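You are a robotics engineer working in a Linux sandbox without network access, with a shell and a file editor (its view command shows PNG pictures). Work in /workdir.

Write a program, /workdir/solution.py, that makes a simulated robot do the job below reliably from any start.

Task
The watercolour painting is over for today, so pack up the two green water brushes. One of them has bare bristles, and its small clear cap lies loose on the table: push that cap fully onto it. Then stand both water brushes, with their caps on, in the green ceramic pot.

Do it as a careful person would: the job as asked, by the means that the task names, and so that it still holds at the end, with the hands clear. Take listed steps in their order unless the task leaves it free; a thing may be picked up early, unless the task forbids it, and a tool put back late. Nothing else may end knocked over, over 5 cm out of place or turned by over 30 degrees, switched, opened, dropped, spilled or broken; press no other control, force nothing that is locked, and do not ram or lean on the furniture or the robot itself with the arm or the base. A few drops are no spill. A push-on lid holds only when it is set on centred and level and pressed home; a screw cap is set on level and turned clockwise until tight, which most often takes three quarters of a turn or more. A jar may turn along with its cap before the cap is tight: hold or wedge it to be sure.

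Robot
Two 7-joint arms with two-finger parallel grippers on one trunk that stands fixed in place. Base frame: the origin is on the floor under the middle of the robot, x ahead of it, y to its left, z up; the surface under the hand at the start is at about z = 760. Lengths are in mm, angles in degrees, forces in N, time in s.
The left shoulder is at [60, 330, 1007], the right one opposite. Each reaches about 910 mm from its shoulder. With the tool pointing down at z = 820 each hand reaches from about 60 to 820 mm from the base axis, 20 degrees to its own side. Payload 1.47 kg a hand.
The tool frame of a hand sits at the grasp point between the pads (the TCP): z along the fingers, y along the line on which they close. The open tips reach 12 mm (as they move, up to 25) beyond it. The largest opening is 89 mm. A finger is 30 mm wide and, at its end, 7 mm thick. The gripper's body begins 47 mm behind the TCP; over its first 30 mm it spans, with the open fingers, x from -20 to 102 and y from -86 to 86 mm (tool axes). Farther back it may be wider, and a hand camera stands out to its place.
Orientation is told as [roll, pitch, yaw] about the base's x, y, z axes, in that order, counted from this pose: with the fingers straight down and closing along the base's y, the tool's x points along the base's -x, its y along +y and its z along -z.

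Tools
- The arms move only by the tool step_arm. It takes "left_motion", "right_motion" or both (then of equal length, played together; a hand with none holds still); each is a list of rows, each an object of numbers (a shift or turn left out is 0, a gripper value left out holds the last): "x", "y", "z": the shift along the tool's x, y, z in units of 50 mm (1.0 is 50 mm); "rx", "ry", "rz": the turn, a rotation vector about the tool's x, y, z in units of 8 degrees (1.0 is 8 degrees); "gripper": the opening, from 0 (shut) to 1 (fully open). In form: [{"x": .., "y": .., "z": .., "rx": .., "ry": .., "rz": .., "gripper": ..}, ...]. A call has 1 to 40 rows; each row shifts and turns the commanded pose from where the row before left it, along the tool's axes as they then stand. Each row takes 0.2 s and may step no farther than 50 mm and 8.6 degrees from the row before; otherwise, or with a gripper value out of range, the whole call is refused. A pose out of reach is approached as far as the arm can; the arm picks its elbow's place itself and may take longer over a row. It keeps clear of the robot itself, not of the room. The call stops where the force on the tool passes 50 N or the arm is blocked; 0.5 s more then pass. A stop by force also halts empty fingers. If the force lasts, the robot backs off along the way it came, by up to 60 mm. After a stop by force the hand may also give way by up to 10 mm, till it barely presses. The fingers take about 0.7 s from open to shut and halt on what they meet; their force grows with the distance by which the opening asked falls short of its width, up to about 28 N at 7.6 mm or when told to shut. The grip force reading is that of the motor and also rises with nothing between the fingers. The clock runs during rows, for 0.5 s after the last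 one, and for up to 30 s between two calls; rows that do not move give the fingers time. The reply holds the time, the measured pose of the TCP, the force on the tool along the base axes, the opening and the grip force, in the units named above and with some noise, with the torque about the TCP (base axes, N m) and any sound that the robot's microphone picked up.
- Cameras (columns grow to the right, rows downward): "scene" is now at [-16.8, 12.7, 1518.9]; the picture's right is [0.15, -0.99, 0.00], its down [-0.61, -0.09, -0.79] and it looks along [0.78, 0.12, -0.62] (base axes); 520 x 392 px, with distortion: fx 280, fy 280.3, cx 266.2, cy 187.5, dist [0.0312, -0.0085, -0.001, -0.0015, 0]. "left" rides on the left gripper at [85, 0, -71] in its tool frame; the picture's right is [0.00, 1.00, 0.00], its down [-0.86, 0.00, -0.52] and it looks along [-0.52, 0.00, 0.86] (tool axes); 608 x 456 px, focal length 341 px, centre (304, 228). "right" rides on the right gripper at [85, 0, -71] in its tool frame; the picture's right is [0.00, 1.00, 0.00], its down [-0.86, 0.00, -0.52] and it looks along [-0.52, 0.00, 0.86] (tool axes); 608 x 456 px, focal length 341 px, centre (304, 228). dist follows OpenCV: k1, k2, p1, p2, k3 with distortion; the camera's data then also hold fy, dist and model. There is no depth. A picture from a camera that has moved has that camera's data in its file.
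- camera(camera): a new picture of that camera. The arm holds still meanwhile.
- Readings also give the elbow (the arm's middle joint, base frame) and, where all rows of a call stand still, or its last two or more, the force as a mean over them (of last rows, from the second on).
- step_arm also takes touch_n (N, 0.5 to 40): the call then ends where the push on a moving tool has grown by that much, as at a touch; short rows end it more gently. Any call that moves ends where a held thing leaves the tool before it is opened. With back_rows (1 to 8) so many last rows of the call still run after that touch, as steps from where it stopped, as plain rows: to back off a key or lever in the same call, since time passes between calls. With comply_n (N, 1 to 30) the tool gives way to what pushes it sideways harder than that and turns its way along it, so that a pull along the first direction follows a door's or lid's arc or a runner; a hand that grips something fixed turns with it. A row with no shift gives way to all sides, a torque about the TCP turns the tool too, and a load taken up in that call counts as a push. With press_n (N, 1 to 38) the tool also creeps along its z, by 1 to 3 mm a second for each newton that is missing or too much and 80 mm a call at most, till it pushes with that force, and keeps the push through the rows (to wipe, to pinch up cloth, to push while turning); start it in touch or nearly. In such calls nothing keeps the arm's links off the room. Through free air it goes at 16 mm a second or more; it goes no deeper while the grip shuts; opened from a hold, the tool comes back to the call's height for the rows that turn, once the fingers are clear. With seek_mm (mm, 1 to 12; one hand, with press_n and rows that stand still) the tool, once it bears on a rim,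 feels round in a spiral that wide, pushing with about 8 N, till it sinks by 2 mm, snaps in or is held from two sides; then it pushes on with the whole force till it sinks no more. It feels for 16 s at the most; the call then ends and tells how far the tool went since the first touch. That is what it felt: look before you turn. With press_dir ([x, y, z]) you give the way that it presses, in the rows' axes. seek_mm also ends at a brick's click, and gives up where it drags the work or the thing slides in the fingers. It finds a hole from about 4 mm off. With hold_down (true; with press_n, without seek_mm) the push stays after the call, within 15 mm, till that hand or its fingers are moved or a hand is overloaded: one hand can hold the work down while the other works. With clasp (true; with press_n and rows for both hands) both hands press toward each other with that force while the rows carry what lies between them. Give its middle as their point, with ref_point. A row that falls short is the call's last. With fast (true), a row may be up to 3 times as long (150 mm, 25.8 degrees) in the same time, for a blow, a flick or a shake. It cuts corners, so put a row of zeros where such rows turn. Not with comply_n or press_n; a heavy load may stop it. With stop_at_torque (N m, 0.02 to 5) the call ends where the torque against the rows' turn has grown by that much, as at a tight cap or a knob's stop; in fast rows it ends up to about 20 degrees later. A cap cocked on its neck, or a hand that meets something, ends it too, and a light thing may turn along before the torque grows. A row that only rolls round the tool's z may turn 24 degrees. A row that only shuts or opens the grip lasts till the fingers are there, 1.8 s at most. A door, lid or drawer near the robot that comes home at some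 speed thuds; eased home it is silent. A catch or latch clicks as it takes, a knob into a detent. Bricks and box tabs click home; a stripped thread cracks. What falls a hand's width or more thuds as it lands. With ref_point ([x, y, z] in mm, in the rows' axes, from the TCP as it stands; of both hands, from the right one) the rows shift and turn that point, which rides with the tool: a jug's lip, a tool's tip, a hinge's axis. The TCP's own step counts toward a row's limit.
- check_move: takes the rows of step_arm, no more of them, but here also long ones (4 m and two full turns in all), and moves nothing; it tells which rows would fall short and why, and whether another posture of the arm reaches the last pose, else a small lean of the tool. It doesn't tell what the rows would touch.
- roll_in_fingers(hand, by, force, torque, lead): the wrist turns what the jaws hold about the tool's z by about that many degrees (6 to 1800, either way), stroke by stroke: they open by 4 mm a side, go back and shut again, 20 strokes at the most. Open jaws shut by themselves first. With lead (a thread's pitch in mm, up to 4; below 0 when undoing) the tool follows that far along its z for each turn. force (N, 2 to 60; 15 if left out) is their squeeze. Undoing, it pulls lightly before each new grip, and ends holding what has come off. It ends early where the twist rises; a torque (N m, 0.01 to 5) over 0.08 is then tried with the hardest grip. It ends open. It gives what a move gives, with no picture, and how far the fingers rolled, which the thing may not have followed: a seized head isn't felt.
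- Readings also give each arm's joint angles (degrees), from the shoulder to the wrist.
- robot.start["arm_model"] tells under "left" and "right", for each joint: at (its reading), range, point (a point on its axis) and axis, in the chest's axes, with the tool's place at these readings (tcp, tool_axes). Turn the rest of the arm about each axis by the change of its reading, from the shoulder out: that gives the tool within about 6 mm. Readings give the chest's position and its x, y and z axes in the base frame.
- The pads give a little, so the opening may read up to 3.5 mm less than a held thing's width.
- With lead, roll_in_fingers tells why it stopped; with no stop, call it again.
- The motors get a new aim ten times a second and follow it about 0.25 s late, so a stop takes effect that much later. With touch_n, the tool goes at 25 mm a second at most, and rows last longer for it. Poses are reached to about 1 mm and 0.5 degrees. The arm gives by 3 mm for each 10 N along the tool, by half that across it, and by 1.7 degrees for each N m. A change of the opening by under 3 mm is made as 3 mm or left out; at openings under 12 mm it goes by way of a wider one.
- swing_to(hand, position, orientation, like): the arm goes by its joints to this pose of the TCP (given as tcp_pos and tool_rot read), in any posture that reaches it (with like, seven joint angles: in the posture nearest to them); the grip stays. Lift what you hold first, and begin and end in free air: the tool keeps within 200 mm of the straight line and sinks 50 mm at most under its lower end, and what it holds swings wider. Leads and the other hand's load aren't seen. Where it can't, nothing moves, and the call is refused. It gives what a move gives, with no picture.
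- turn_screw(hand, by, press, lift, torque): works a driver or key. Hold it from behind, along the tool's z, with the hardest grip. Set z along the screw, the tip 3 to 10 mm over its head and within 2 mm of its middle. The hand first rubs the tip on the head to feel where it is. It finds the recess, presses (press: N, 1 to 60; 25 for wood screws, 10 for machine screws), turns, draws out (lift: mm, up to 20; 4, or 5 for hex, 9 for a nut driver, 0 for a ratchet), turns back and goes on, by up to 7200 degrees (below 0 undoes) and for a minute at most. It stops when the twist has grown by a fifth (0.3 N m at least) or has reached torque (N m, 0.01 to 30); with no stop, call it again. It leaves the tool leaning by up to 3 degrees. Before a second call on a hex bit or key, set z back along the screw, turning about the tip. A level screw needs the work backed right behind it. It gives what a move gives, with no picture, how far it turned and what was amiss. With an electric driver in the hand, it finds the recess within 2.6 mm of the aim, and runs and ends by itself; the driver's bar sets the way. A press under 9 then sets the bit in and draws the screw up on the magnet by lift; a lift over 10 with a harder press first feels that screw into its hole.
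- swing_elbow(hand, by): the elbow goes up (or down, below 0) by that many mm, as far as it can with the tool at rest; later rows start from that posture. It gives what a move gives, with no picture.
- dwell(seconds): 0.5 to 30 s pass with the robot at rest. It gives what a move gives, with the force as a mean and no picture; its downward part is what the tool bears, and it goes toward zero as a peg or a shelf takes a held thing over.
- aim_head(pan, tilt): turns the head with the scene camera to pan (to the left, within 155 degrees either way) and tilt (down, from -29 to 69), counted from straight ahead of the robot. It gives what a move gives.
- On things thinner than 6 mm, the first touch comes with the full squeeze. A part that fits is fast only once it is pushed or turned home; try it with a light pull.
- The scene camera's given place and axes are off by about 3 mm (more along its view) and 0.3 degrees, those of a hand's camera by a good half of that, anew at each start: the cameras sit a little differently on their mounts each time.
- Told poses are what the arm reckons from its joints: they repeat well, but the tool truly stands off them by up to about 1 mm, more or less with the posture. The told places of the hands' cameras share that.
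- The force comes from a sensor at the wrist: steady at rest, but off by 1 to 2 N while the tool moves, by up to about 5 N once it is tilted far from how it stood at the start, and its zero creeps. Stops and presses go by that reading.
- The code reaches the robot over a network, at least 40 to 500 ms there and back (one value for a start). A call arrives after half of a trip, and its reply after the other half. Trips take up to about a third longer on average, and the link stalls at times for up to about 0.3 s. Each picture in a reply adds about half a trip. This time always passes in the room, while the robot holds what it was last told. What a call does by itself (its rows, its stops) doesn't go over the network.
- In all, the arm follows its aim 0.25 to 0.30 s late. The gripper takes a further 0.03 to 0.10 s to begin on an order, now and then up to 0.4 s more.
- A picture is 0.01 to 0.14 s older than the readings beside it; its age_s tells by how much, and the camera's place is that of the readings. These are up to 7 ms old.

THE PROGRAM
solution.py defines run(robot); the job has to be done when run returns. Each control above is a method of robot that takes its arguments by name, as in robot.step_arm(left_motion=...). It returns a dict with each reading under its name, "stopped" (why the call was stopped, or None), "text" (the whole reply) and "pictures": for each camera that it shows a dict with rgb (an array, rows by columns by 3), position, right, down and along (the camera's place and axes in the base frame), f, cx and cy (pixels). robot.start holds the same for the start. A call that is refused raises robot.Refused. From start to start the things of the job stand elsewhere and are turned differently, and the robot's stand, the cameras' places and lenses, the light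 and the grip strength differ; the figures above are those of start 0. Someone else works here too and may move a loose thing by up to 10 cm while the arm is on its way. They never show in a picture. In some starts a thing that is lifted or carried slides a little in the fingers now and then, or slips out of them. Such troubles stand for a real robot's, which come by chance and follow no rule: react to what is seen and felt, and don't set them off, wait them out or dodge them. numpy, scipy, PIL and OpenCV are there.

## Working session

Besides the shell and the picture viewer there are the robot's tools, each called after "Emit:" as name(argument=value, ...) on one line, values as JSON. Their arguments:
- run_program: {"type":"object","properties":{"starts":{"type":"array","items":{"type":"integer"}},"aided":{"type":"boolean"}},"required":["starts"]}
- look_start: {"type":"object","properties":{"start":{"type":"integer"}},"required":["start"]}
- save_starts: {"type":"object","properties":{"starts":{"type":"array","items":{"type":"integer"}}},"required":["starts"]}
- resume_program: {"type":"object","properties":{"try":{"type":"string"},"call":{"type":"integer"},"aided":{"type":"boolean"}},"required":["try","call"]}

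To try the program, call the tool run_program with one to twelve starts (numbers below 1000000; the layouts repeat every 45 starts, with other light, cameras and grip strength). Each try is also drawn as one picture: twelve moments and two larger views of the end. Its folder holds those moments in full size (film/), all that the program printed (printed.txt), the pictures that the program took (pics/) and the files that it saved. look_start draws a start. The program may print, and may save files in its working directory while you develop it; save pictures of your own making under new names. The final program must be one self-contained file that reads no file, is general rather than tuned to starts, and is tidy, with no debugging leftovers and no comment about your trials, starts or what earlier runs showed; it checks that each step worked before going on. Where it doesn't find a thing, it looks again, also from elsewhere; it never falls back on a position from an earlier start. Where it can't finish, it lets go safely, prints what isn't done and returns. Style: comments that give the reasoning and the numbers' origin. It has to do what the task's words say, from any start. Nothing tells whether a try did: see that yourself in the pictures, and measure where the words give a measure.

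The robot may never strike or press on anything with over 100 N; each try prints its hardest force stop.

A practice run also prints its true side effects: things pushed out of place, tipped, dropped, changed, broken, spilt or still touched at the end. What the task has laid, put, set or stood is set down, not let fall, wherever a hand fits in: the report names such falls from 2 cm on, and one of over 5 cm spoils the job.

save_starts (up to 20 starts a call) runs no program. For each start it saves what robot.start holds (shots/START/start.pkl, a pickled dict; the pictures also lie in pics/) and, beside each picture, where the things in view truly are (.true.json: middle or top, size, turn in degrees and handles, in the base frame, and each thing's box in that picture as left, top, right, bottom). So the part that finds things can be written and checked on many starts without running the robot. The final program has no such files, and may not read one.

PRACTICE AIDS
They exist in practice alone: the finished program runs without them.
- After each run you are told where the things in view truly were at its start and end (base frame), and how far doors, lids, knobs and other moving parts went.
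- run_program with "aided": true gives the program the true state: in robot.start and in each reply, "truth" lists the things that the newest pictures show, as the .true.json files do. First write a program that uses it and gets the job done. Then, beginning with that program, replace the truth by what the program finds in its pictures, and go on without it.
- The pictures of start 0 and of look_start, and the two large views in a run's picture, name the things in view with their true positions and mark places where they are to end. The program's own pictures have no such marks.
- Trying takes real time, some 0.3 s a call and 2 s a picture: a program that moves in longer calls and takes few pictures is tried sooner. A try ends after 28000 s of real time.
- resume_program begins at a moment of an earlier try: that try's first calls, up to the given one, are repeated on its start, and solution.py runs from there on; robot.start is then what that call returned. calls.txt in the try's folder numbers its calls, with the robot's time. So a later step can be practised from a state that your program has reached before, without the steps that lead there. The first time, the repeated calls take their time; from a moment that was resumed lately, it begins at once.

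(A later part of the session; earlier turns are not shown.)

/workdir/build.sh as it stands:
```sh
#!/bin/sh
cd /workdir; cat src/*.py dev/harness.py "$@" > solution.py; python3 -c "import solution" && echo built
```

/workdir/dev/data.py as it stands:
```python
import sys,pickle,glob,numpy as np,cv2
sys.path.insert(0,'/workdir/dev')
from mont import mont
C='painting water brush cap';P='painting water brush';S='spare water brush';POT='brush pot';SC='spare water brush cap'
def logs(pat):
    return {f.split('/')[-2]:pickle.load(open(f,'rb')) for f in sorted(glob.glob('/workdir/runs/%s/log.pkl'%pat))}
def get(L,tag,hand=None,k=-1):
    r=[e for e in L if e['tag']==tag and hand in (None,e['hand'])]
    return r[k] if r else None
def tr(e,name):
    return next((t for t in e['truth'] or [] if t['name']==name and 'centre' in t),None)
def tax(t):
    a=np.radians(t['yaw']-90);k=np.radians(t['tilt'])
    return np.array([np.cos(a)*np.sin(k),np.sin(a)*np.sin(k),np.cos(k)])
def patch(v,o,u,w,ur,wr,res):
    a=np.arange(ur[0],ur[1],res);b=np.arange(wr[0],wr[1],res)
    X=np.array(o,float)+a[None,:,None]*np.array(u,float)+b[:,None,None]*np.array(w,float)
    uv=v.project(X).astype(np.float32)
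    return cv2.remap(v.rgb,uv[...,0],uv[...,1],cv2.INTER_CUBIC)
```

```bash
cd /workdir; cat src/45_scene.py src/50_job.py | tail -c +29001; cat src/60_cap.py
```

```text
    # -- putting the cap on

    def cap_pose(self, cap_hand, holder, gap, back=0.0):
        """Pose of the cap's hand with the mouth that far from its seat, or drawn back from there.

        The hands stand a quarter turn apart round the brush, so that
        each camera sees the sideways error to which the other is blind.
        """
        brush = self.held[OTHER[cap_hand]].rod.in_base(holder)
        pointing = -SIDE[cap_hand] * holder.R[:, 1]
        return pose_for(self.held[cap_hand].rod, Rod(brush.at(SEAT + gap) - back * pointing, brush.way), pointing)

    def showing_pose(self, cap_hand, holder, back=0.0):
        """Pose of the cap's hand that shows the mouth to the other hand's camera, beside the bristles."""
        shown = Rod(np.array([60, (28 + back) * SIDE[cap_hand], 42]), turn(Y, -60) @ X)
        return pose_for(self.held[cap_hand].rod, shown.in_base(holder), -SIDE[cap_hand] * holder.R[:, 1])

    def plan_meeting(self, brush_hand, cap_hand):
        """Pose of the brush's hand for the capping: where what slips falls only a little, and onto the table."""
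        # With the brush aslant, neither wrist has to bring its camera round to the robot's
        # side; with its hand leaning to its own side, the arms stay apart.
        way = heading(135 * SIDE[cap_hand])
        pointing = turn(way, -20 * SIDE[cap_hand]) @ -Z
        options = []
        for seat in itertools.product((400, 450, 500, 550), range(-160, 161, 80), (880, 920, 970, 1020)):
            seat = np.array(seat, float)
            holder = pose_for(self.held[brush_hand].rod, Rod(seat - SEAT * way, way), pointing)
            poses = [self.showing_pose(cap_hand, holder, 60), self.cap_pose(cap_hand, holder, 45, 28),
                     self.cap_pose(cap_hand, holder, 0)]
            points = self.scene.points(seat, 400)
            work = [(brush_hand, holder)] + [(cap_hand, pose) for pose in poses]
            if all(room(pose, 30, self.held[hand], points) > 30 for hand, pose in work):
                over_pot = max(0, 150 - np.linalg.norm((seat - self.scene.pot)[:2]))
                over_edge = max(0, self.scene.near_edge() + 200 - seat[0])
                cost = (seat[2] - TABLE) / 60 + (over_pot + over_edge) / 30 + np.linalg.norm(seat[:2] - [520, 0]) / 300
                options.append((cost + self.rig.arms[brush_hand].posture([holder])[0], poses, holder))
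        best = first_reachable(self.rig.arms[cap_hand], options)
        if best is None:
            raise Trouble("there is no room to bring the hands together")
        return best[2]

    def measure_cap(self, brush_hand, cap_hand):
        """Its own camera gives the line of sight to the mouth; the other, how deep it sits in the fingers."""
        rig, cap = self.rig, self.held[cap_hand]
        self.check_hold(cap_hand)
        view = self.check_hold(brush_hand).within(rig.pose(cap_hand))
        across = unit(np.cross(Z, view.eye - cap.rod.start))
        seen, score = fit_rod(ring_likeness, [view], cap.rod, 0, (9 * Z, 7 * across))
        if score < 0.45:
            raise Trouble("the cap's mouth can't be made out")
        sight = cap.rod.start - EYE - rig.mounts[cap_hand]
        cap.rod = Rod(cap.rod.start + sight * (seen.start[2] - cap.rod.start[2]) / sight[2], cap.rod.way)

    def check_grips(self, brush_hand, cap_hand):
        """Both must still lie so that the pads bear the push and keep out of the way."""
        cap, brush = self.held[cap_hand].rod, self.held[brush_hand].rod
        if not (PAD_HALF - 3.5 < cap.start[0] < PAD_HALF + 7 and cap.start[2] < PAD_TIP - 2.5 and abs(cap.way[2]) < 0.25):
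            raise Trouble("the cap has shifted in the fingers")
        middle = -brush.start @ brush.way
        if not (50 < middle < 80 and brush.at(middle)[2] < PAD_TIP - 2 and abs(brush.way[2]) < 0.3):
            raise Trouble("the brush has shifted in the fingers")

    def measure_brush(self, brush_hand, cap_hand):
        """From the cap's camera, which sees bristles and mouth in one picture, and from the side."""
        cap, brush = self.held[cap_hand], self.held[brush_hand]
        view = self.rig.look(cap_hand)
        cap.rod, ring = fit_rod(mouth_likeness, [view.within(view.tool)], cap.rod, 0, (3 * X, 2 * Y), trust=0.08)
        brush.rod, score = fit_rod(brush_likeness, [view.within(self.rig.pose(brush_hand))], brush.rod, SEAT,
                                   (5 * X, 8 * Z), (0.1 * Z,), first=4000)
        if min(ring, score) < 0.25:
            raise Trouble("the brush can't be made out before the cap")

    def gap(self, brush_hand, cap_hand):
        brush, cap = (self.held[hand].rod.in_base(self.rig.pose(hand)) for hand in (brush_hand, cap_hand))
        return float((cap.start - brush.at(SEAT)) @ brush.way)

    def line_up(self, brush_hand, cap_hand):
        """The line of the brush as it is now held; nothing may be touching the cap's hand."""
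        holder = self.rig.pose(brush_hand)
        poses = {brush_hand: holder, cap_hand: self.cap_pose(cap_hand, holder, 0)}
        way = self.held[brush_hand].rod.in_base(holder).way
        return Line(brush_hand, cap_hand, way, poses, self.rig.mean_force(cap_hand))

    def thread(self, brush_hand, cap_hand):
        """Line the two up and slip the cap over the bristles; tells whether it got as far as its seat."""
        rig = self.rig
        clear = BRUSH_LENGTH - SEAT + 9
        rig.settle(cap_hand, self.showing_pose(cap_hand, rig.pose(brush_hand)))
        self.measure_cap(brush_hand, cap_hand)
        self.check_grips(brush_hand, cap_hand)
        holder = rig.pose(brush_hand)
        rig.settle(cap_hand, self.cap_pose(cap_hand, holder, clear + 6, 28), self.cap_pose(cap_hand, holder, clear))
        self.measure_brush(brush_hand, cap_hand)
        holder = rig.pose(brush_hand)
        rig.settle(cap_hand, self.cap_pose(cap_hand, holder, clear - 4), within=0.5)
        line = self.line_up(brush_hand, cap_hand)
        # The rim catches on the bristles about 27 mm before the seat, on the nib
        # at 9 to 13 and on the spigot at 6 or 7; only a touch later than that is the seat.
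        for _ in range(2):
            rig.move(cap_hand, self.cap_pose(cap_hand, holder, -4), step=4, touch_n=3.5)
            if self.gap(brush_hand, cap_hand) < 4.5:
                self.press(line, 7)  # enough to keep it there when the fingers open
                self.press(line, 0)
                return True
        self.draw_apart(brush_hand, cap_hand)
        return False

    def draw_apart(self, brush_hand, cap_hand):
        holder, clear = self.rig.pose(brush_hand), BRUSH_LENGTH - SEAT + 15
        self.rig.move(cap_hand, self.cap_pose(cap_hand, holder, clear), self.cap_pose(cap_hand, holder, clear, 30), step=20)

    def press(self, line, wanted):
        """Push the hands together along the line (or pull) until the force is as wanted or something gives.

        A wrist gives about 0.4 mm and 0.13 degrees for each newton, which would cock the cap;
        so the force goes up some 3 N at a time, and each step puts both hands back in line.
        Tells the force that was borne at the end.
        """
        rig = self.rig

        def force():
            return float((rig.read(line.cap_hand, "wrist_force") - line.unloaded) @ line.way)

        def span():
            return (rig.pose(line.cap_hand).p - rig.pose(line.brush_hand).p) @ line.way

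        unloading = wanted == 0
        least, most = span() - 20, span() + 3
        for _ in range(32):
            if abs(wanted - force()) < 0.6 or not (unloading or least < span() < most):
                break
            if force() > 8:  # in firm touch: the snap takes 2 mm, and more is a slide in the fingers
                least = max(least, span() - 3.5)
            step = np.clip(0.45 * (wanted - force()), -3.5, 1.6)
            motions = {}
            for hand, sign in ((line.cap_hand, -1), (line.brush_hand, 1)):
                now, start = rig.pose(hand), line.poses[hand]
                goal = start.shifted(line.way * ((now.p - start.p) @ line.way + sign * step))
                motions[hand + "_motion"] = rows_along([now, goal]) + [{}]
            reply = rig.call("step_arm", **motions)
            if not unloading and (reply["stopped"] or reply.get("heard")):
                line.snapped = "snap" in str(reply.get("heard"))
                break
        return force()

    def regrip(self, brush_hand, cap_hand, s):
        """Open the cap's hand, take it along the brush till the pads' middle is at s, and shut it; gives the line."""
        rig = self.rig
        rig.grip(cap_hand, 32)  # wide enough to pass the end of a cocked cap
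        self.check_hold(brush_hand, rig.look(cap_hand))  # a push may have moved the brush in the fingers
        self.held[cap_hand] = cap_in_fingers(s - SEAT)
        goal = self.cap_pose(cap_hand, rig.pose(brush_hand), 0)
        abreast = goal.shifted(goal.to_tool(rig.pose(cap_hand).p)[0] * goal.R[:, 0])
        rig.settle(cap_hand, abreast, goal)
        line = self.line_up(brush_hand, cap_hand)
        rig.grip(cap_hand, 0)
        return line

    def push_home(self, brush_hand, cap_hand):
        """Seat the cap; tells whether it went home and then bears a light pull."""
        for last_try in (False, False, True):
            # A push fit takes up to about 35 N, which is also where the cap slides through the pads.
            # The edge of the shut fingers on its end can't slide, and lets the cap line itself up.
            line = self.regrip(brush_hand, cap_hand, SEAT + CAP_LENGTH + PAD_HALF + 7)
            firm = self.press(line, 44) > 37 or line.snapped  # the robot stops itself at 50 N
            self.press(line, 0)
            # A loose cap may jam and bear the pull too, so that test alone is only the last resort.
            if firm or last_try:
                # The pads keep clear of the collar; a seated cap bears 5 N at least.
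                line = self.regrip(brush_hand, cap_hand, SEAT + PAD_HALF + 4)
                if self.rig.width(cap_hand) < 5:
                    raise Trouble("the cap has come off")
                holds = self.press(line, -3.6) < -2.8
                self.press(line, 0 if holds else 5)
                if holds:
                    return True
        return False

    def withdraw(self, hand):
        """Let go of what the other hand holds too, and back away from it."""
        self.let_go(hand)
        now = self.rig.pose(hand)
        self.rig.move(hand, now.shifted(-70 * now.R[:, 2]))

    def put_cap_on(self, brush_hand, cap_hand):
        """Ends with the capped brush in the cap's hand. If that hand comes empty, the cap is on and is only pressed."""
        rig = self.rig
        is_on = self.held[cap_hand] is None
        if is_on:  # the moves are planned as for a cap in the working grip
            self.held[cap_hand] = cap_in_fingers(CAP.holds[0])
        holder = self.plan_meeting(brush_hand, cap_hand)
        self.travel(brush_hand, holder)
        self.travel(cap_hand, self.showing_pose(cap_hand, holder, 60), self.cap_pose(cap_hand, holder, 45, 28),
                    self.cap_pose(cap_hand, holder, 0), beside=True)
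        if is_on:
            rig.settle(cap_hand, self.cap_pose(cap_hand, holder, 45, 28))
        elif not any(self.thread(brush_hand, cap_hand) for _ in range(3)):
            raise Trouble("the cap does not go over the bristles")
        self.cap_in_doubt = True
        try:
            holds = self.push_home(brush_hand, cap_hand)
            if holds:
                # A cap that was on already may be the other brush's own, so then the doubt stays.
                self.cap_in_doubt = is_on
                self.regrip(brush_hand, cap_hand, CAPPED.holds[0])
        except Trouble:
            self.withdraw(cap_hand)
            raise
        if not holds:
            self.draw_apart(brush_hand, cap_hand)
            raise Trouble("the cap does not hold")
        cap = self.held[cap_hand].rod
        self.held[cap_hand] = Thing(CAPPED, Rod(cap.at(-SEAT), cap.way))
        self.withdraw(brush_hand)
```

```bash
cd /workdir; cat src/70_pot.py; cat dev/harness.py
```

```text
    # -- standing a brush in the pot

    def plan_standing(self, hand):
        """The best of the ways into the pot, as the hand's poses and the brush's places; or None."""
        scene, held, now = self.scene, self.held[hand], self.rig.pose(hand)
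        points = scene.points(scene.pot, 400)
        tall = points[points[:, 2] > TABLE + 25]
        in_the_way = cKDTree(np.vstack([scene.felt] + [other.surface() for other in scene.standing]))

        def tightness(gap):
            return (16 - min(gap, 16)) / 6 + max(0, 6 - gap)

        def toll(option):
            _, poses, _, gap = option
            if room(poses[0], 24, held, points) < 24:
                return np.inf
            return tightness(min(gap, *(clearance(pose, 24, tall, 16) for pose in through(poses)))) - tightness(gap)

        options = []
        for direction, lean, aside in itertools.product(range(0, 360, 15), (20, 12), (0, 12, -12, 20, -20)):
            for risk, rods in ways_into_pot(scene.pot, direction, lean, aside):
                swept = [rod.at(np.arange(0, 155, 7.0)) for rod in rods]
                gap = in_the_way.query(np.linspace(swept[:-1], swept[1:], 8), distance_upper_bound=25)[0].min() - 7
                start = rods[0].at(CAPPED.holds[0])
                cost = (risk + tightness(gap) + abs(aside) / 40 + (20 - lean) / 20 + np.linalg.norm(start - now.p) / 400
                        + max(0, scene.near_edge() + 60 - start[0]) / 40)
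                for roll in (0, 30, -30) if gap > -4 else ():
                    # The fingers point across the brush, down or toward the way that it leans.
                    places = [(rod, turn(rod.way, roll) @ np.cross(heading(direction + 90), rod.way)) for rod in rods]
                    poses = [pose_for(held.rod, *place) for place in places]
                    poses.append(poses[-1].shifted(-45 * poses[-1].R[:, 2]))
                    # A hand that comes from its own side leaves the other side to the hand that watches.
                    options.append((cost + abs(roll) / 90 + 1 + places[-1][1][1] * SIDE[hand], poses, places, gap))
        best = first_reachable(self.rig.arms[hand], options, tries=400, toll=toll)
        return best and best[1:3]

    def watch(self, hand, rod):
        """The other hand's picture of pot and brush from aside, if it finds a post for that."""
        rig, watcher = self.rig, OTHER[hand]
        aim = (self.scene.pot + rod.at(BRUSH_LENGTH / 2)) / 2
        points, options = self.obstacles(watcher, aim, 600), []
        for turned, slant, distance in itertools.product(range(0, 360, 15), (55, 40, -40, -55), (350, 440)):
            post = viewpoint(aim, bearing(rod.way) + turned, slant, distance)
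            end_on = abs(turned % 180 - 90)
            if end_on <= 60 and room(post, rig.width(watcher), None, points) > 40:
                options.append((end_on / 40 + (55 - abs(slant)) / 20 + (distance - 350) / 150, [post]))
        best = first_reachable(rig.arms[watcher], options, rig.arms[hand].skeleton(rig.read(hand, "joint angles")))
        views = []
        if best:
            self.travel(watcher, *best[1], beside=True)
            views.append(rig.look(watcher))
        self.park(watcher)
        return views

    def stand(self, hand):
        rig, scene = self.rig, self.scene
        plan = self.plan_standing(hand)
        if plan is None:
            self.pot_hand = OTHER[hand]
            self.lay_down(hand, self.pot_hand)
            return
        poses, places = plan
        self.travel(hand, *poses)
        # The hand that carries sees neither the pot nor the brush's pitch.
        views = self.watch(hand, places[0][0])
        for view in views:
            pot, score = find_pot(view, scene.pot)
            if score < 0.45 or np.linalg.norm(pot - scene.pot) > 6:
                self.last_seen["pot"], scene.pot = scene.pot, None
                return  # it has been moved: the next step looks for it
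        self.check_hold(hand, *views)
        self.put_in(hand, places)
        self.let_go(hand)
        scene.standing.append(Thing(CAPPED, places[-1][0]))
        now = rig.pose(hand)
        rig.move(hand, now.shifted(-45 * now.R[:, 2]), now.shifted(100 * Z - 45 * now.R[:, 2]), step=15)
        self.look_into_pot(380)

    def put_in(self, hand, places):
        """Take the brush through these places, until its tail is felt on the pot's floor."""
        rig = self.rig
        poses = [pose_for(self.held[hand].rod, *place) for place in places]
        inside = next(k for k, (rod, _) in enumerate(places) if k and rod.start[2] < POT_RIM + 15)
        self.last_seen["brush"] = self.scene.pot
        rig.settle(hand, *poses[:inside], within=1.5, step=20)
        # Tilting shifts the force reading by up to 5 N, so only more than that is a touch.
        rig.move(hand, *poses[inside:-1], touch_n=7)
        if not (rig.is_at(hand, poses[-2], 5) and self.feel_down(hand, poses[-1], -Z) < 10 and rig.width(hand) > 5):
            if rig.width(hand) > 5:
                self.scene.felt = np.vstack([self.scene.felt, self.held[hand].rod.in_base(rig.pose(hand)).start])
            rig.move(hand, rig.pose(hand).shifted(110 * Z), step=20)
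            raise Trouble("the brush did not get down to the pot's floor")

    def look_into_pot(self, height):
        """What stands in the pot is known from looking, not from having put it there."""
        scene = self.scene
        pair = self.pair_over(scene.pot, height)
        if pair is None:
            raise Trouble("the pot can't be looked into")
        pot, score = max((find_pot(view, scene.pot) for view in pair), key=lambda found: found[1])
        if score < 0.45:
            self.last_seen["pot"], scene.pot = scene.pot, None
            return
        scene.pot = pot
        # One of the two cameras may see a leaning brush end-on, and so not its ring.
        scene.standing = [Thing(CAPPED if any(wears_cap(view, rod) for view in pair) else BARE, rod)
                          for rod in find_standing(pair, pot)]

    # -- the whole job

    def step(self):
        """Do whatever comes next, going by what is known now."""
        scene = self.scene
        holder = next((hand for hand in HANDS if self.held[hand]), None)
        unsure = next((thing for thing in scene.lying if not thing.seen_closely), None)
        bare, cap = scene.bare_brush(), scene.cap()

        def both_known():
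            return len(scene.brushes()) + len(scene.standing) >= 2

        if not self.surveyed:
            self.survey()
        elif scene.pot is None:
            self.search("pot", lambda: scene.pot is not None, HIGH)
            self.look_into_pot(380)
        elif holder:
            self.stand(holder)
        elif not both_known():
            self.look_into_pot(340)  # a brush that slipped may have landed in it
            if scene.pot is not None and not both_known():
                self.search("brush", both_known, 380)
        elif unsure:
            self.inspect(unsure.middle())
            if unsure in scene.lying:
                self.lose(unsure, unsure.middle())
        elif bare and not cap:
            self.search("cap", lambda: scene.cap() or not scene.bare_brush(), CLOSE)
        elif bare and abs(cap.rod.way[2]) > 0.5:
            self.tip_over(cap)
        elif bare:
            cap_hand = "left" if cap.middle()[1] > bare.middle()[1] else "right"
            if self.take_properly([(OTHER[cap_hand], bare), (cap_hand, cap)]):
                self.put_cap_on(OTHER[cap_hand], cap_hand)
        elif self.cap_in_doubt:
            # Nothing tells the two brushes apart any more, so each has its cap pressed before it goes in.
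            brush = scene.brushes()[0]
            brush.kind, hand = BARE, self.hand_for(brush.middle())
            if self.take_properly([(hand, brush)]):
                self.put_cap_on(hand, OTHER[hand])
        else:
            brush = scene.brushes()[0]
            self.take_properly([(self.pot_hand or self.hand_for(brush.middle() + scene.pot), brush)])

    def empty_hands(self):
        """Note what has slipped out, and lay down the rest, so that the next step starts afresh."""
        for hand in HANDS:
            thing = self.held[hand]
            if thing and self.rig.grip(hand, 0) < 5:
                self.held[hand] = None
                self.lose(thing, thing.rod.in_base(self.rig.pose(hand)).at(thing.kind.length / 2))
        for hand in HANDS:
            if self.held[hand]:
                self.lay_down(hand, hand)

    def work(self):
        troubled = False
        for _ in range(60):  # the job takes about ten steps if all goes well
            try:
                if troubled:
                    self.empty_hands()
                troubled = False
                self.step()
            except Trouble as trouble:
                print(f"Trying again: {trouble}.")
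                troubled = True
            if not troubled and self.scene.pot is not None and len(self.scene.standing) == 2:
                return
        raise Missing("too many steps went wrong")

    def clear_hands(self):
        """Whatever has happened, end with the hands empty and out of the way."""
        with contextlib.suppress(Trouble):
            self.empty_hands()
        for hand in HANDS:
            with contextlib.suppress(Trouble):
                if self.held[hand]:  # no better place was found: set it down right here
                    now = self.rig.pose(hand)
                    self.feel_down(hand, now.shifted((TABLE - now.p[2]) * Z), -Z)
                    self.withdraw(hand)
                self.park(hand)


def run(robot):
    job = Job(robot)
    try:
        job.work()
    except Missing as reason:
        print(f"Giving up: {reason}.")
    finally:
        job.clear_hands()
    scene = job.scene
    if job.cap_in_doubt and len(scene.standing) < 2 or any(t.kind is BARE for t in scene.lying + scene.standing):
        print("Not done: the cap is not known to be fully on its brush.")
    if len(scene.standing) < 2:
        print(f"Not done: only {len(scene.standing)} of the 2 water brushes are known to stand in the pot.")


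# ======== development harness (not part of the final program)
import pickle,time,inspect,traceback
_real_run=run
_C='painting water brush cap';_P='painting water brush';_S='spare water brush';_POT='brush pot'
_D=dict(T={},log=[],n=0,out=open('trace.txt','w'))
def _say(*a):
    print(f"[{_D['n']} {_D['rig'].state['time']:.0f}]",*a,file=_D['out'],flush=True)
def _tax(t):
    a=np.radians(t['yaw']-90);k=np.radians(t['tilt'])
    return np.array([np.cos(a)*np.sin(k),np.sin(a)*np.sin(k),np.cos(k)])
np.set_printoptions(suppress=True,precision=2,linewidth=170)
_call=Rig.call
def call(self,tool,**k):
    _D['rig']=self
    r=_call(self,tool,**k); _D['n']+=tool!='check_move'
    if tool=='check_move' and 'fall short' in r['text']: _say('CHECK',r['text'][:200])
    if r.get('stopped') and 'as much as was asked' not in r['stopped']: _say('STOP',r['stopped'])
    if r.get('heard'): _say('HEARD',r['heard'])
    if tool=='step_arm' and 'left_motion' in k and 'right_motion' in k:
        l=inspect.stack()[1].frame.f_locals.get('line')
        if l: _D.setdefault('seq',[]).append(f"{(self.read(l.cap_hand,'wrist_force')-l.unloaded)@l.way:.0f}/{((self.pose(l.cap_hand).p-l.poses[l.cap_hand].p)-(self.pose(l.brush_hand).p-l.poses[l.brush_hand].p))@l.way:.1f}")
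    if tool=='camera':
        h=k['camera']; job=_D.get('job'); tag=[f.function for f in inspect.stack()[2:5]]
        for t in r.get('truth') or []:
            if 'centre' in t and t['name'] in (_C,_P,_S,_POT): _D['T'][t['name']]=t
        _D['log'].append(dict(n=_D['n'],tag=tag[0],stack=tag,hand=h,pic=r['pictures'][h],truth=r.get('truth'),poses={x:tuple(self.pose(x)) for x in HANDS},width={x:self.width(x) for x in HANDS},
            held={x:t and (t.kind.name,tuple(t.rod)) for x,t in job.held.items()},mounts=dict(self.mounts),gains=dict(self.gains),pot=job.scene.pot,
            lying=[(t.kind.name,tuple(t.rod)) for t in job.scene.lying],standing=[tuple(t.rod) for t in job.scene.standing]))
    return r
Rig.call=call
def _wrap(name,after=None):
    f=getattr(Job,name)
    def g(self,*a,**k):
        _D['job']=self; t0=time.process_time()
        r=f(self,*a,**k)
        _say(name,*(x for x in a if isinstance(x,(str,int,float))),after(self,r,*a) if after else '',*([f'cpu {time.process_time()-t0:.1f}'] if time.process_time()-t0>3 else []))
        return r
    setattr(Job,name,g)
def _rod(t): return f"{t.kind.name} {t.rod.start.round(1)} {t.rod.way.round(3)}"
def _held(j,h):
    t=j.held[h]
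    if t is None: return ''
    p=j.rig.pose(h); c=t.rod.at(19 if t.kind is CAP else 74); o=f"{t.kind.name} c{c.round(1)} w{t.rod.way.round(3)} {j.rig.width(h)}"
    T=[x for n,x in _D['T'].items() if n in ((_C,) if t.kind is CAP else (_P,_S))]
    if T:
        x=min(T,key=lambda x:np.linalg.norm(p.to_tool(x['centre']))); o+=f" true{p.to_tool(x['centre']).round(1)}{(_tax(x)@p.R).round(2)}"
    return o
_fit=fit_rod
def fit_rod(likeness,*a,**k):
    r=_fit(likeness,*a,**k); who=[f.name for f in traceback.extract_stack(limit=3)[:2]]
    if 'find_brushes' not in who and '<genexpr>' not in who and 'find_caps' not in who and 'find_standing' not in who: _D.setdefault('sc',[]).append(round(r[1],2))
    return r
def _sc(): return _D.pop('sc',[])
_wrap('survey',lambda j,r:f"{j.rig.mounts} {j.rig.gains} pot {j.scene.pot} {[_rod(t) for t in j.scene.lying]} clutter {len(j.scene.clutter)}")
_wrap('inspect',lambda j,r,*a:f"{a[0].round()} {[_rod(t) for t in j.scene.lying]}")
_wrap('plan_grasp',lambda j,r,h,t:r and f"{t.kind.name} cost {r.cost:.1f} proper {r.proper} {t.rod.in_tool(r.poses[1]).start.round(1)} z{r.poses[1].R[:,2].round(2)}")
_wrap('sight',lambda j,r,h,t:f"{_rod(t)} {_sc()}")
_wrap('feel_down',lambda j,r,*a:f"early {r:.1f}")
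_wrap('check_hold',lambda j,r,h,*a:f"{_held(j,h)} {_sc()}")
_wrap('lay_down',lambda j,r,*h:_rod(j.scene.lying[-1]))
_wrap('plan_meeting',lambda j,r,*a:f"{r.p.round()} z{r.R[:,2].round(2)}")
_wrap('measure_cap',lambda j,r,a,b:f"{_held(j,b)} {_sc()}")
_wrap('measure_brush',lambda j,r,a,b:f"{_held(j,a)} | {_held(j,b)} {_sc()}")
_wrap('gap',lambda j,r,a,b:f"{r:.1f} F{j.rig.pose(b).R.T@j.rig.read(b,'wrist_force')} w {j.rig.width(a)} {j.rig.width(b)}")
_wrap('press',lambda j,r,l,*a:f"{r:.1f} seq {' '.join(_D.pop('seq',[]))} F{j.rig.pose(l.cap_hand).R.T@(j.rig.read(l.cap_hand,'wrist_force')-l.unloaded)}")
_wrap('regrip',lambda j,r,*a:f"w {j.rig.width(r.cap_hand)}")
_wrap('plan_standing',lambda j,r,h:r and f"n{len(r[1])} foot {(r[1][-1][0].start-j.scene.pot).round()} way {r[1][-1][0].way.round(2)} z{r[0][-1].R[:,2].round(2)} wait {r[0][0].p.round()}")
_wrap('watch',lambda j,r,*a:r and f"{r[0].eye.round()}"); _wrap('put_in')
_wrap('look_into_pot',lambda j,r,*a:f"{j.scene.pot} {[_rod(t) for t in j.scene.standing]}")
_wrap('park',lambda j,r,h:'LADEN' if j.held[h] else ''); _wrap('empty_hands')
_fc=find_caps
def find_caps(*a):
    r=_fc(*a); _D.pop('sc',0); _say('caps',[(x.at(19)[:2].round().tolist(),round(s,2)) for x,s in r]); return r
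_wrap('tip_over')
_step=Job.step
def step(self):
    try: _step(self)
    except Trouble as t:
        _say('TROUBLE',t); _D['tr']=_D.get('tr',0)+1
        if _D['tr']>=_D.get('max_tr',6): raise SystemExit('dev stop')
        raise
Job.step=step
def run(robot):
    if 'arm_model' not in robot.start:
        s0=pickle.load(open('/workdir/shots/0/start.pkl','rb')); print('arm model borrowed')
        robot.start.update({k:v for k,v in s0.items() if k not in robot.start})
    _D['T'].update({t['name']:t for t in robot.start.get('truth') or [] if 'centre' in t and t['name'] in (_C,_P,_S,_POT)})
    try: _D.get('main',_real_run)(robot)
    finally: pickle.dump(_D['log'],open('log.pkl','wb'))
_ways=Job.ways
def ways(self,hand,goal,joints):
    t0=time.process_time(); now=self.rig.pose(hand); n=0
    for w in _ways(self,hand,goal,joints):
        n+=1
        if self.held[hand] or time.process_time()-t0>1.5: _say('way',hand,now.p.round(),*[p.p.round() for p in w],goal.p.round(),f'cpu {time.process_time()-t0:.1f}')
        yield w
    _say('CHECK no more ways after',n,hand,now.p.round(),goal.p.round(),f'cpu {time.process_time()-t0:.1f}')
Job.ways=ways
```

```bash
cd /workdir; ./build.sh; cat dev/sum.py; cat dev/t38.py
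```

```text
built
import sys,glob,re
for pat in sys.argv[1:]:
  for d in sorted(glob.glob('/workdir/runs/'+pat)):
    try: L=open(d+'/trace.txt').read().splitlines()
    except FileNotFoundError: continue
    o=[]
    for l in L:
        n=l.split()[0][1:]; w=l.split('] ',1)[1]; k=w.split()[0]; last=re.findall(r'\[([^\[\]]*)\]',w)
        if k in('TROUBLE','CHECK'): o.append(f'\n   {n}:{w[:130]}\n  ')
        elif k=='STOP' and 'left the tool' not in w: o.append(f'{n}:{w[:90]}')
        elif k=='STOP': o.append('LEFT')
        elif k=='HEARD': o.append(w[6:].upper())
        elif k=='caps': o.append('caps('+','.join(re.findall(r'\], ([\d.-]+)\)',w))+')')
        elif k=='sight': o.append('s'+w.split()[2][:4]+last[-1].split(',')[-1].strip()[1:])
        elif k=='check_hold': o.append('h'+re.sub(r'cpu.*','',last[-1]).split(',')[0][1:])
        elif k=='gap': o.append('gap'+w.split()[3])
        elif k=='press' and w.split()[1] in('44','-3.6'): o.append('P'+w.split()[2])
        elif k=='feel_down': o.append('e'+w.split()[3])
        elif k=='lay_down': o.append('LAY')
        elif k=='plan_grasp': o.append('g'+(w.split('cost ')[1].split()[0]+('' if 'True' in w else '!') if 'cost' in w else 'NONE'))
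        elif k=='look_into_pot': o.append('POT'+str(w.count('capped'))+'b'*w.count('bare'))
        elif k=='plan_meeting': o.append('meet'+w.split('[')[1].split(']')[0].split()[-1])
    print(d.split('/')[-1],' '.join(o))
import sys; sys.path.insert(0,'/workdir/dev')
import glob as _g
for _f in sorted(_g.glob('/workdir/src/[0-4]*.py')): exec(compile(open(_f).read(),_f,'exec'))
exec(''.join(open(f).read() for f in sorted(_g.glob('/workdir/src/[5-7]*.py'))))
from data import *
import json,time
np.set_printoptions(suppress=True,precision=2,linewidth=170)
class R: pass
def base_scene():
    L=list(logs('023_start210').values())[0]; s=Scene()
    for a,b in zip(L[:12:2],L[1:12:2]): s.absorb([View(e['pic'],L[13]['mounts'][e['hand']],np.ones(3)) for e in (a,b)],False)
    return s
def truth(n):
    T={}
    for f in _g.glob(f'/workdir/shots/{n}/pics/*.true.json'):
        d=json.load(open(f)); d=d if isinstance(d,list) else d.get('things',d)
        for t in d:
            if 'centre' in t: T[t['name']]=np.array(t['centre'])
    return T
s0=base_scene(); T0=truth(210%45)
class Stop(Exception): pass
for n in map(int,sys.argv[1:]):
    r=R(); r.start=pickle.load(open(f'/workdir/shots/{n}/start.pkl','rb')); j=Job(r); T=truth(n); d=(T[P]-T0[P])*[1,1,0]
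    sc=j.scene; sc.clutter=s0.clutter+d; sc.wood=s0.wood+d; sc.pot=np.r_[T[POT][:2],POT_RIM]
    o=[]
    for k,(hand,at) in enumerate((('left',np.array([520,0,900.])),(j.hand_for(T[S]+sc.pot),T[S]+60*Z))):
        j.held={h:None for h in HANDS}
        w=turn(Y,0 if k==0 else 8)@-X
        j.held[hand]=Thing(CAPPED,Rod(np.array([0,0,18.])-128*w,w)); j.rig.state[hand+'_tcp_pos']=at
        t0=time.process_time()
        pl=j.plan_standing(hand)
        if pl is None: o.append('NONE'); continue
        poses,places=pl; cost=0
        cpu=time.process_time()-t0
        st,q=j.rig.arms[hand].posture(poses); j.rig.state[hand+'_joint angles']=q
        pts=sc.points(sc.pot,380); gap=min(clearance(p,24,pts,18) for p in through(poses[1:],10))
        post=[]
        def tv(h,p,**k): post.append(p); raise Stop
        j.travel=tv
        try: j.rig.pose=lambda h,P=j.rig.pose:poses[0] if h==hand else P(h); j.park=lambda h:0; j.watch(hand,places[0][0])
        except Stop: pass
        del j.rig.pose
        rod=places[-1][0]; rel=post and round((bearing(post[0].to_base(EYE)-sc.pot)-bearing(rod.way)+180)%360-180)
        o.append(f"{hand[0]} c{cost:.1f} n{len(places)} dir{bearing(rod.way):.0f} lean{np.degrees(np.arccos(rod.way[2])):.0f} wait{poses[0].p.round()} st{st:.1f} gap{gap:.0f} post{rel} cpu{cpu:.0f}")
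        # as it ends: top on the rim
        top=rod.at(93/rod.way[2]); top=sc.pot+unit(top-sc.pot)*30; foot=rod.start+3*Z
        sc.standing.append(Thing(CAPPED,Rod(foot,unit(top-foot))))
    print(n,sc.pot[:2].round(),' | '.join(o),flush=True)
```

Emit:
run_program(starts=[210,203,36], aided=true)

```text
start 210: the program ran to its end; ended at 375 s after 239 calls; force stops 0; side effects: none; picture: runs/033_start210/film.png
truly, at the start (base frame, mm): painting water brush middle [652.0, -132.0, 768.0], turned -179.0 degrees; spare water brush middle [705.0, 247.0, 768.0], turned -79.0 degrees; black gesso jar lid middle [669.0, 320.0, 814.0], turned 5.0 degrees; black gesso jar middle [669.0, 320.0, 789.0], turned 5.0 degrees; spare water brush cap middle [646.0, 235.0, 771.0], turned -79.0 degrees; brush pot middle [516.0, -5.0, 810.0], turned -153.0 degrees; heat tool switch middle [719.0, 425.0, 804.0], slid to 0.0 (shut 0.0, open 8.0); upper clip handle middle [712.0, 285.0, 770.0], turned to -0.0 degrees (shut 0.0, open 24.0); wide letter clip middle [715.0, 281.0, 764.0], turned -142.0 degrees; heat tool middle [722.0, 461.0, 782.0], turned 86.0 degrees; painting water brush cap middle [750.0, 230.0, 765.0], turned -112.0 degrees; matte medium cap middle [844.0, 268.0, 863.0], turned -38.0 degrees; matte medium bottle middle [844.0, 268.0, 814.0], turned -38.0 degrees; stamped watercolour card middle [667.0, 41.0, 760.0], its own corners [[584.0, 137.0, 760.0], [593.0, -81.0, 760.0], [722.0, -75.0, 760.0], [794.0, 146.0, 760.0]], 100% lying open; heat tool cord middle [695.0, 590.0, 767.0]; flat gesso brush middle [659.0, 584.0, 765.0], turned -2.0 degrees
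truly, at the end (base frame, mm): spare water brush middle [511.0, -17.0, 831.0], turned -22.0 degrees; flat gesso brush middle [659.0, 584.0, 765.0], turned -2.0 degrees; black ink pad lid middle [660.0, -670.0, 774.0], turned -94.0 degrees; black ink pad middle [660.0, -670.0, 767.0], turned -94.0 degrees; white art board middle [660.0, -450.0, 761.0], turned -3.0 degrees; heat tool cord middle [695.0, 590.0, 767.0]; heat tool middle [722.0, 461.0, 782.0], turned 86.0 degrees; black gesso jar lid middle [669.0, 320.0, 814.0], turned 5.0 degrees; black gesso jar middle [669.0, 320.0, 789.0], turned 5.0 degrees; upper clip handle middle [712.0, 285.0, 770.0], turned to -0.0 degrees (shut 0.0, open 24.0); quarter sheet of kitchen paper middle [725.0, -295.0, 760.0], its own corners [[663.0, -248.0, 760.0], [678.0, -357.0, 760.0], [787.0, -342.0, 760.0], [772.0, -233.0, 760.0]], 100% lying open; peony rubber stamp middle [840.0, -525.0, 771.0], turned -95.0 degrees; tulip rubber stamp middle [835.0, -635.0, 771.0], turned -87.0 degrees
truly, parts that move: heat tool switch slides from 0 (shut) to 8 (open) mm: 0 at the start, 0 to 0 on the way, 0 at the end; upper clip handle turns from 0 (shut) to 24 (open) degrees: -0 at the start, -0 to -0 on the way, -0 at the end; journal cover turns from 0 (shut) to 189 (open) degrees: -0 at the start, -0 to -0 on the way, -0 at the end

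start 203: the program ran to its end; ended at 2074 s after 912 calls; force stops 0; side effects: none; picture: runs/033_start203/film.png
truly, at the start (base frame, mm): painting water brush middle [652.0, -232.0, 768.0], turned -179.0 degrees; brush pot top [409.0, 98.0, 767.0], turned 144.0 degrees; spare water brush middle [705.0, 147.0, 768.0], turned -79.0 degrees; brush pot middle [409.0, 98.0, 810.0], turned 144.0 degrees; black gesso jar lid middle [669.0, 220.0, 814.0], turned 5.0 degrees; black gesso jar middle [669.0, 220.0, 789.0], turned 5.0 degrees; spare water brush cap middle [646.0, 135.0, 771.0], turned -79.0 degrees; heat tool switch middle [719.0, 325.0, 804.0], slid to 0.0 (shut 0.0, open 8.0); stamped watercolour card middle [667.0, -59.0, 760.0], its own corners [[584.0, 37.0, 760.0], [593.0, -181.0, 760.0], [722.0, -175.0, 760.0], [794.0, 46.0, 760.0]], 100% lying open; upper clip handle middle [712.0, 185.0, 770.0], turned to -0.0 degrees (shut 0.0, open 24.0); wide letter clip middle [715.0, 181.0, 764.0], turned -142.0 degrees
truly, at the end (base frame, mm): painting water brush middle [402.0, 74.0, 840.0], turned -104.0 degrees; spare water brush middle [547.0, 427.0, 768.0], turned -45.0 degrees; spare water brush cap middle [505.0, 385.0, 765.0], turned -45.0 degrees; white art board middle [660.0, -550.0, 761.0], turned -3.0 degrees; flat gesso brush middle [659.0, 484.0, 765.0], turned -2.0 degrees; heat tool cord middle [695.0, 490.0, 767.0]; black ink pad lid middle [660.0, -770.0, 774.0], turned -94.0 degrees; black ink pad middle [660.0, -770.0, 767.0], turned -94.0 degrees; quarter sheet of kitchen paper middle [725.0, -395.0, 760.0], its own corners [[663.0, -348.0, 760.0], [678.0, -457.0, 760.0], [787.0, -442.0, 760.0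], [772.0, -333.0, 760.0]], 100% lying open; heat tool middle [722.0, 361.0, 782.0], turned 86.0 degrees; black gesso jar lid middle [669.0, 220.0, 814.0], turned 5.0 degrees; sprig rubber stamp middle [830.0, -520.0, 771.0], turned -86.0 degrees
truly, parts that move: heat tool switch slides from 0 (shut) to 8 (open) mm: 0 at the start, 0 to 0 on the way, 0 at the end; upper clip handle turns from 0 (shut) to 24 (open) degrees: -0 at the start, -0 to -0 on the way, -0 at the end; journal cover turns from 0 (shut) to 189 (open) degrees: -0 at the start, -0 to -0 on the way, -0 at the end
Giving up: too many steps went wrong.
Not done: only 1 of the 2 water brushes are known to stand in the pot.

start 36: the program ran to its end; ended at 361 s after 236 calls; force stops 0; side effects: none; picture: runs/033_start36/film.png
truly, at the start (base frame, mm): painting water brush middle [652.0, -132.0, 768.0], turned -179.0 degrees; brush pot top [407.0, -63.0, 767.0], turned 85.0 degrees; spare water brush middle [705.0, 247.0, 768.0], turned -79.0 degrees; brush pot middle [407.0, -63.0, 810.0], turned 85.0 degrees; black gesso jar lid middle [669.0, 320.0, 814.0], turned 5.0 degrees; spare water brush cap middle [646.0, 235.0, 771.0], turned -79.0 degrees; black gesso jar middle [669.0, 320.0, 789.0], turned 5.0 degrees; upper clip handle middle [712.0, 285.0, 770.0], turned to -0.0 degrees (shut 0.0, open 24.0); stamped watercolour card middle [667.0, 41.0, 760.0], its own corners [[584.0, 137.0, 760.0], [593.0, -81.0, 760.0], [722.0, -75.0, 760.0], [794.0, 146.0, 760.0]], 100% lying open; wide letter clip middle [715.0, 281.0, 764.0], turned -142.0 degrees; heat tool switch middle [719.0, 425.0, 804.0], slid to 0.0 (shut 0.0, open 8.0); painting water brush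 cap middle [750.0, 230.0, 765.0], turned -112.0 degrees; quarter sheet of kitchen paper middle [725.0, -295.0, 760.0], its own corners [[663.0, -248.0, 760.0], [678.0, -357.0, 760.0], [787.0, -342.0, 760.0], [772.0, -233.0, 760.0]], 100% lying open; heat tool middle [722.0, 461.0, 782.0], turned 86.0 degrees; matte medium cap middle [844.0, 268.0, 863.0], turned -38.0 degrees
truly, at the end (base frame, mm): painting water brush middle [401.0, -88.0, 840.0], turned -106.0 degrees; spare water brush middle [397.0, -68.0, 831.0], turned -130.0 degrees; flat gesso brush middle [659.0, 584.0, 765.0], turned -2.0 degrees; black ink pad lid middle [660.0, -670.0, 774.0], turned -94.0 degrees; black ink pad middle [660.0, -670.0, 767.0], turned -94.0 degrees; white art board middle [660.0, -450.0, 761.0], turned -3.0 degrees; heat tool cord middle [695.0, 590.0, 767.0]; heat tool middle [722.0, 461.0, 782.0], turned 86.0 degrees; black gesso jar lid middle [669.0, 320.0, 814.0], turned 5.0 degrees; black gesso jar middle [669.0, 320.0, 789.0], turned 5.0 degrees; upper clip handle middle [712.0, 285.0, 770.0], turned to -0.0 degrees (shut 0.0, open 24.0); quarter sheet of kitchen paper middle [725.0, -295.0, 760.0], its own corners [[663.0, -248.0, 760.0], [678.0, -357.0, 760.0], [787.0, -342.0, 760.0], [772.0, -233.0, 760.0]], 100% lying open; peony rubber stamp middle [840.0, -525.0, 771.0], turned -95.0 degrees; tulip rubber stamp middle [835.0, -635.0, 771.0], turned -87.0 degrees
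truly, parts that move: upper clip handle turns from 0 (shut) to 24 (open) degrees: -0 at the start, -0 to -0 on the way, -0 at the end; heat tool switch slides from 0 (shut) to 8 (open) mm: 0 at the start, 0 to 0 on the way, 0 at the end; journal cover turns from 0 (shut) to 189 (open) degrees: -0 at the start, -0 to -0 on the way, -0 at the end
```

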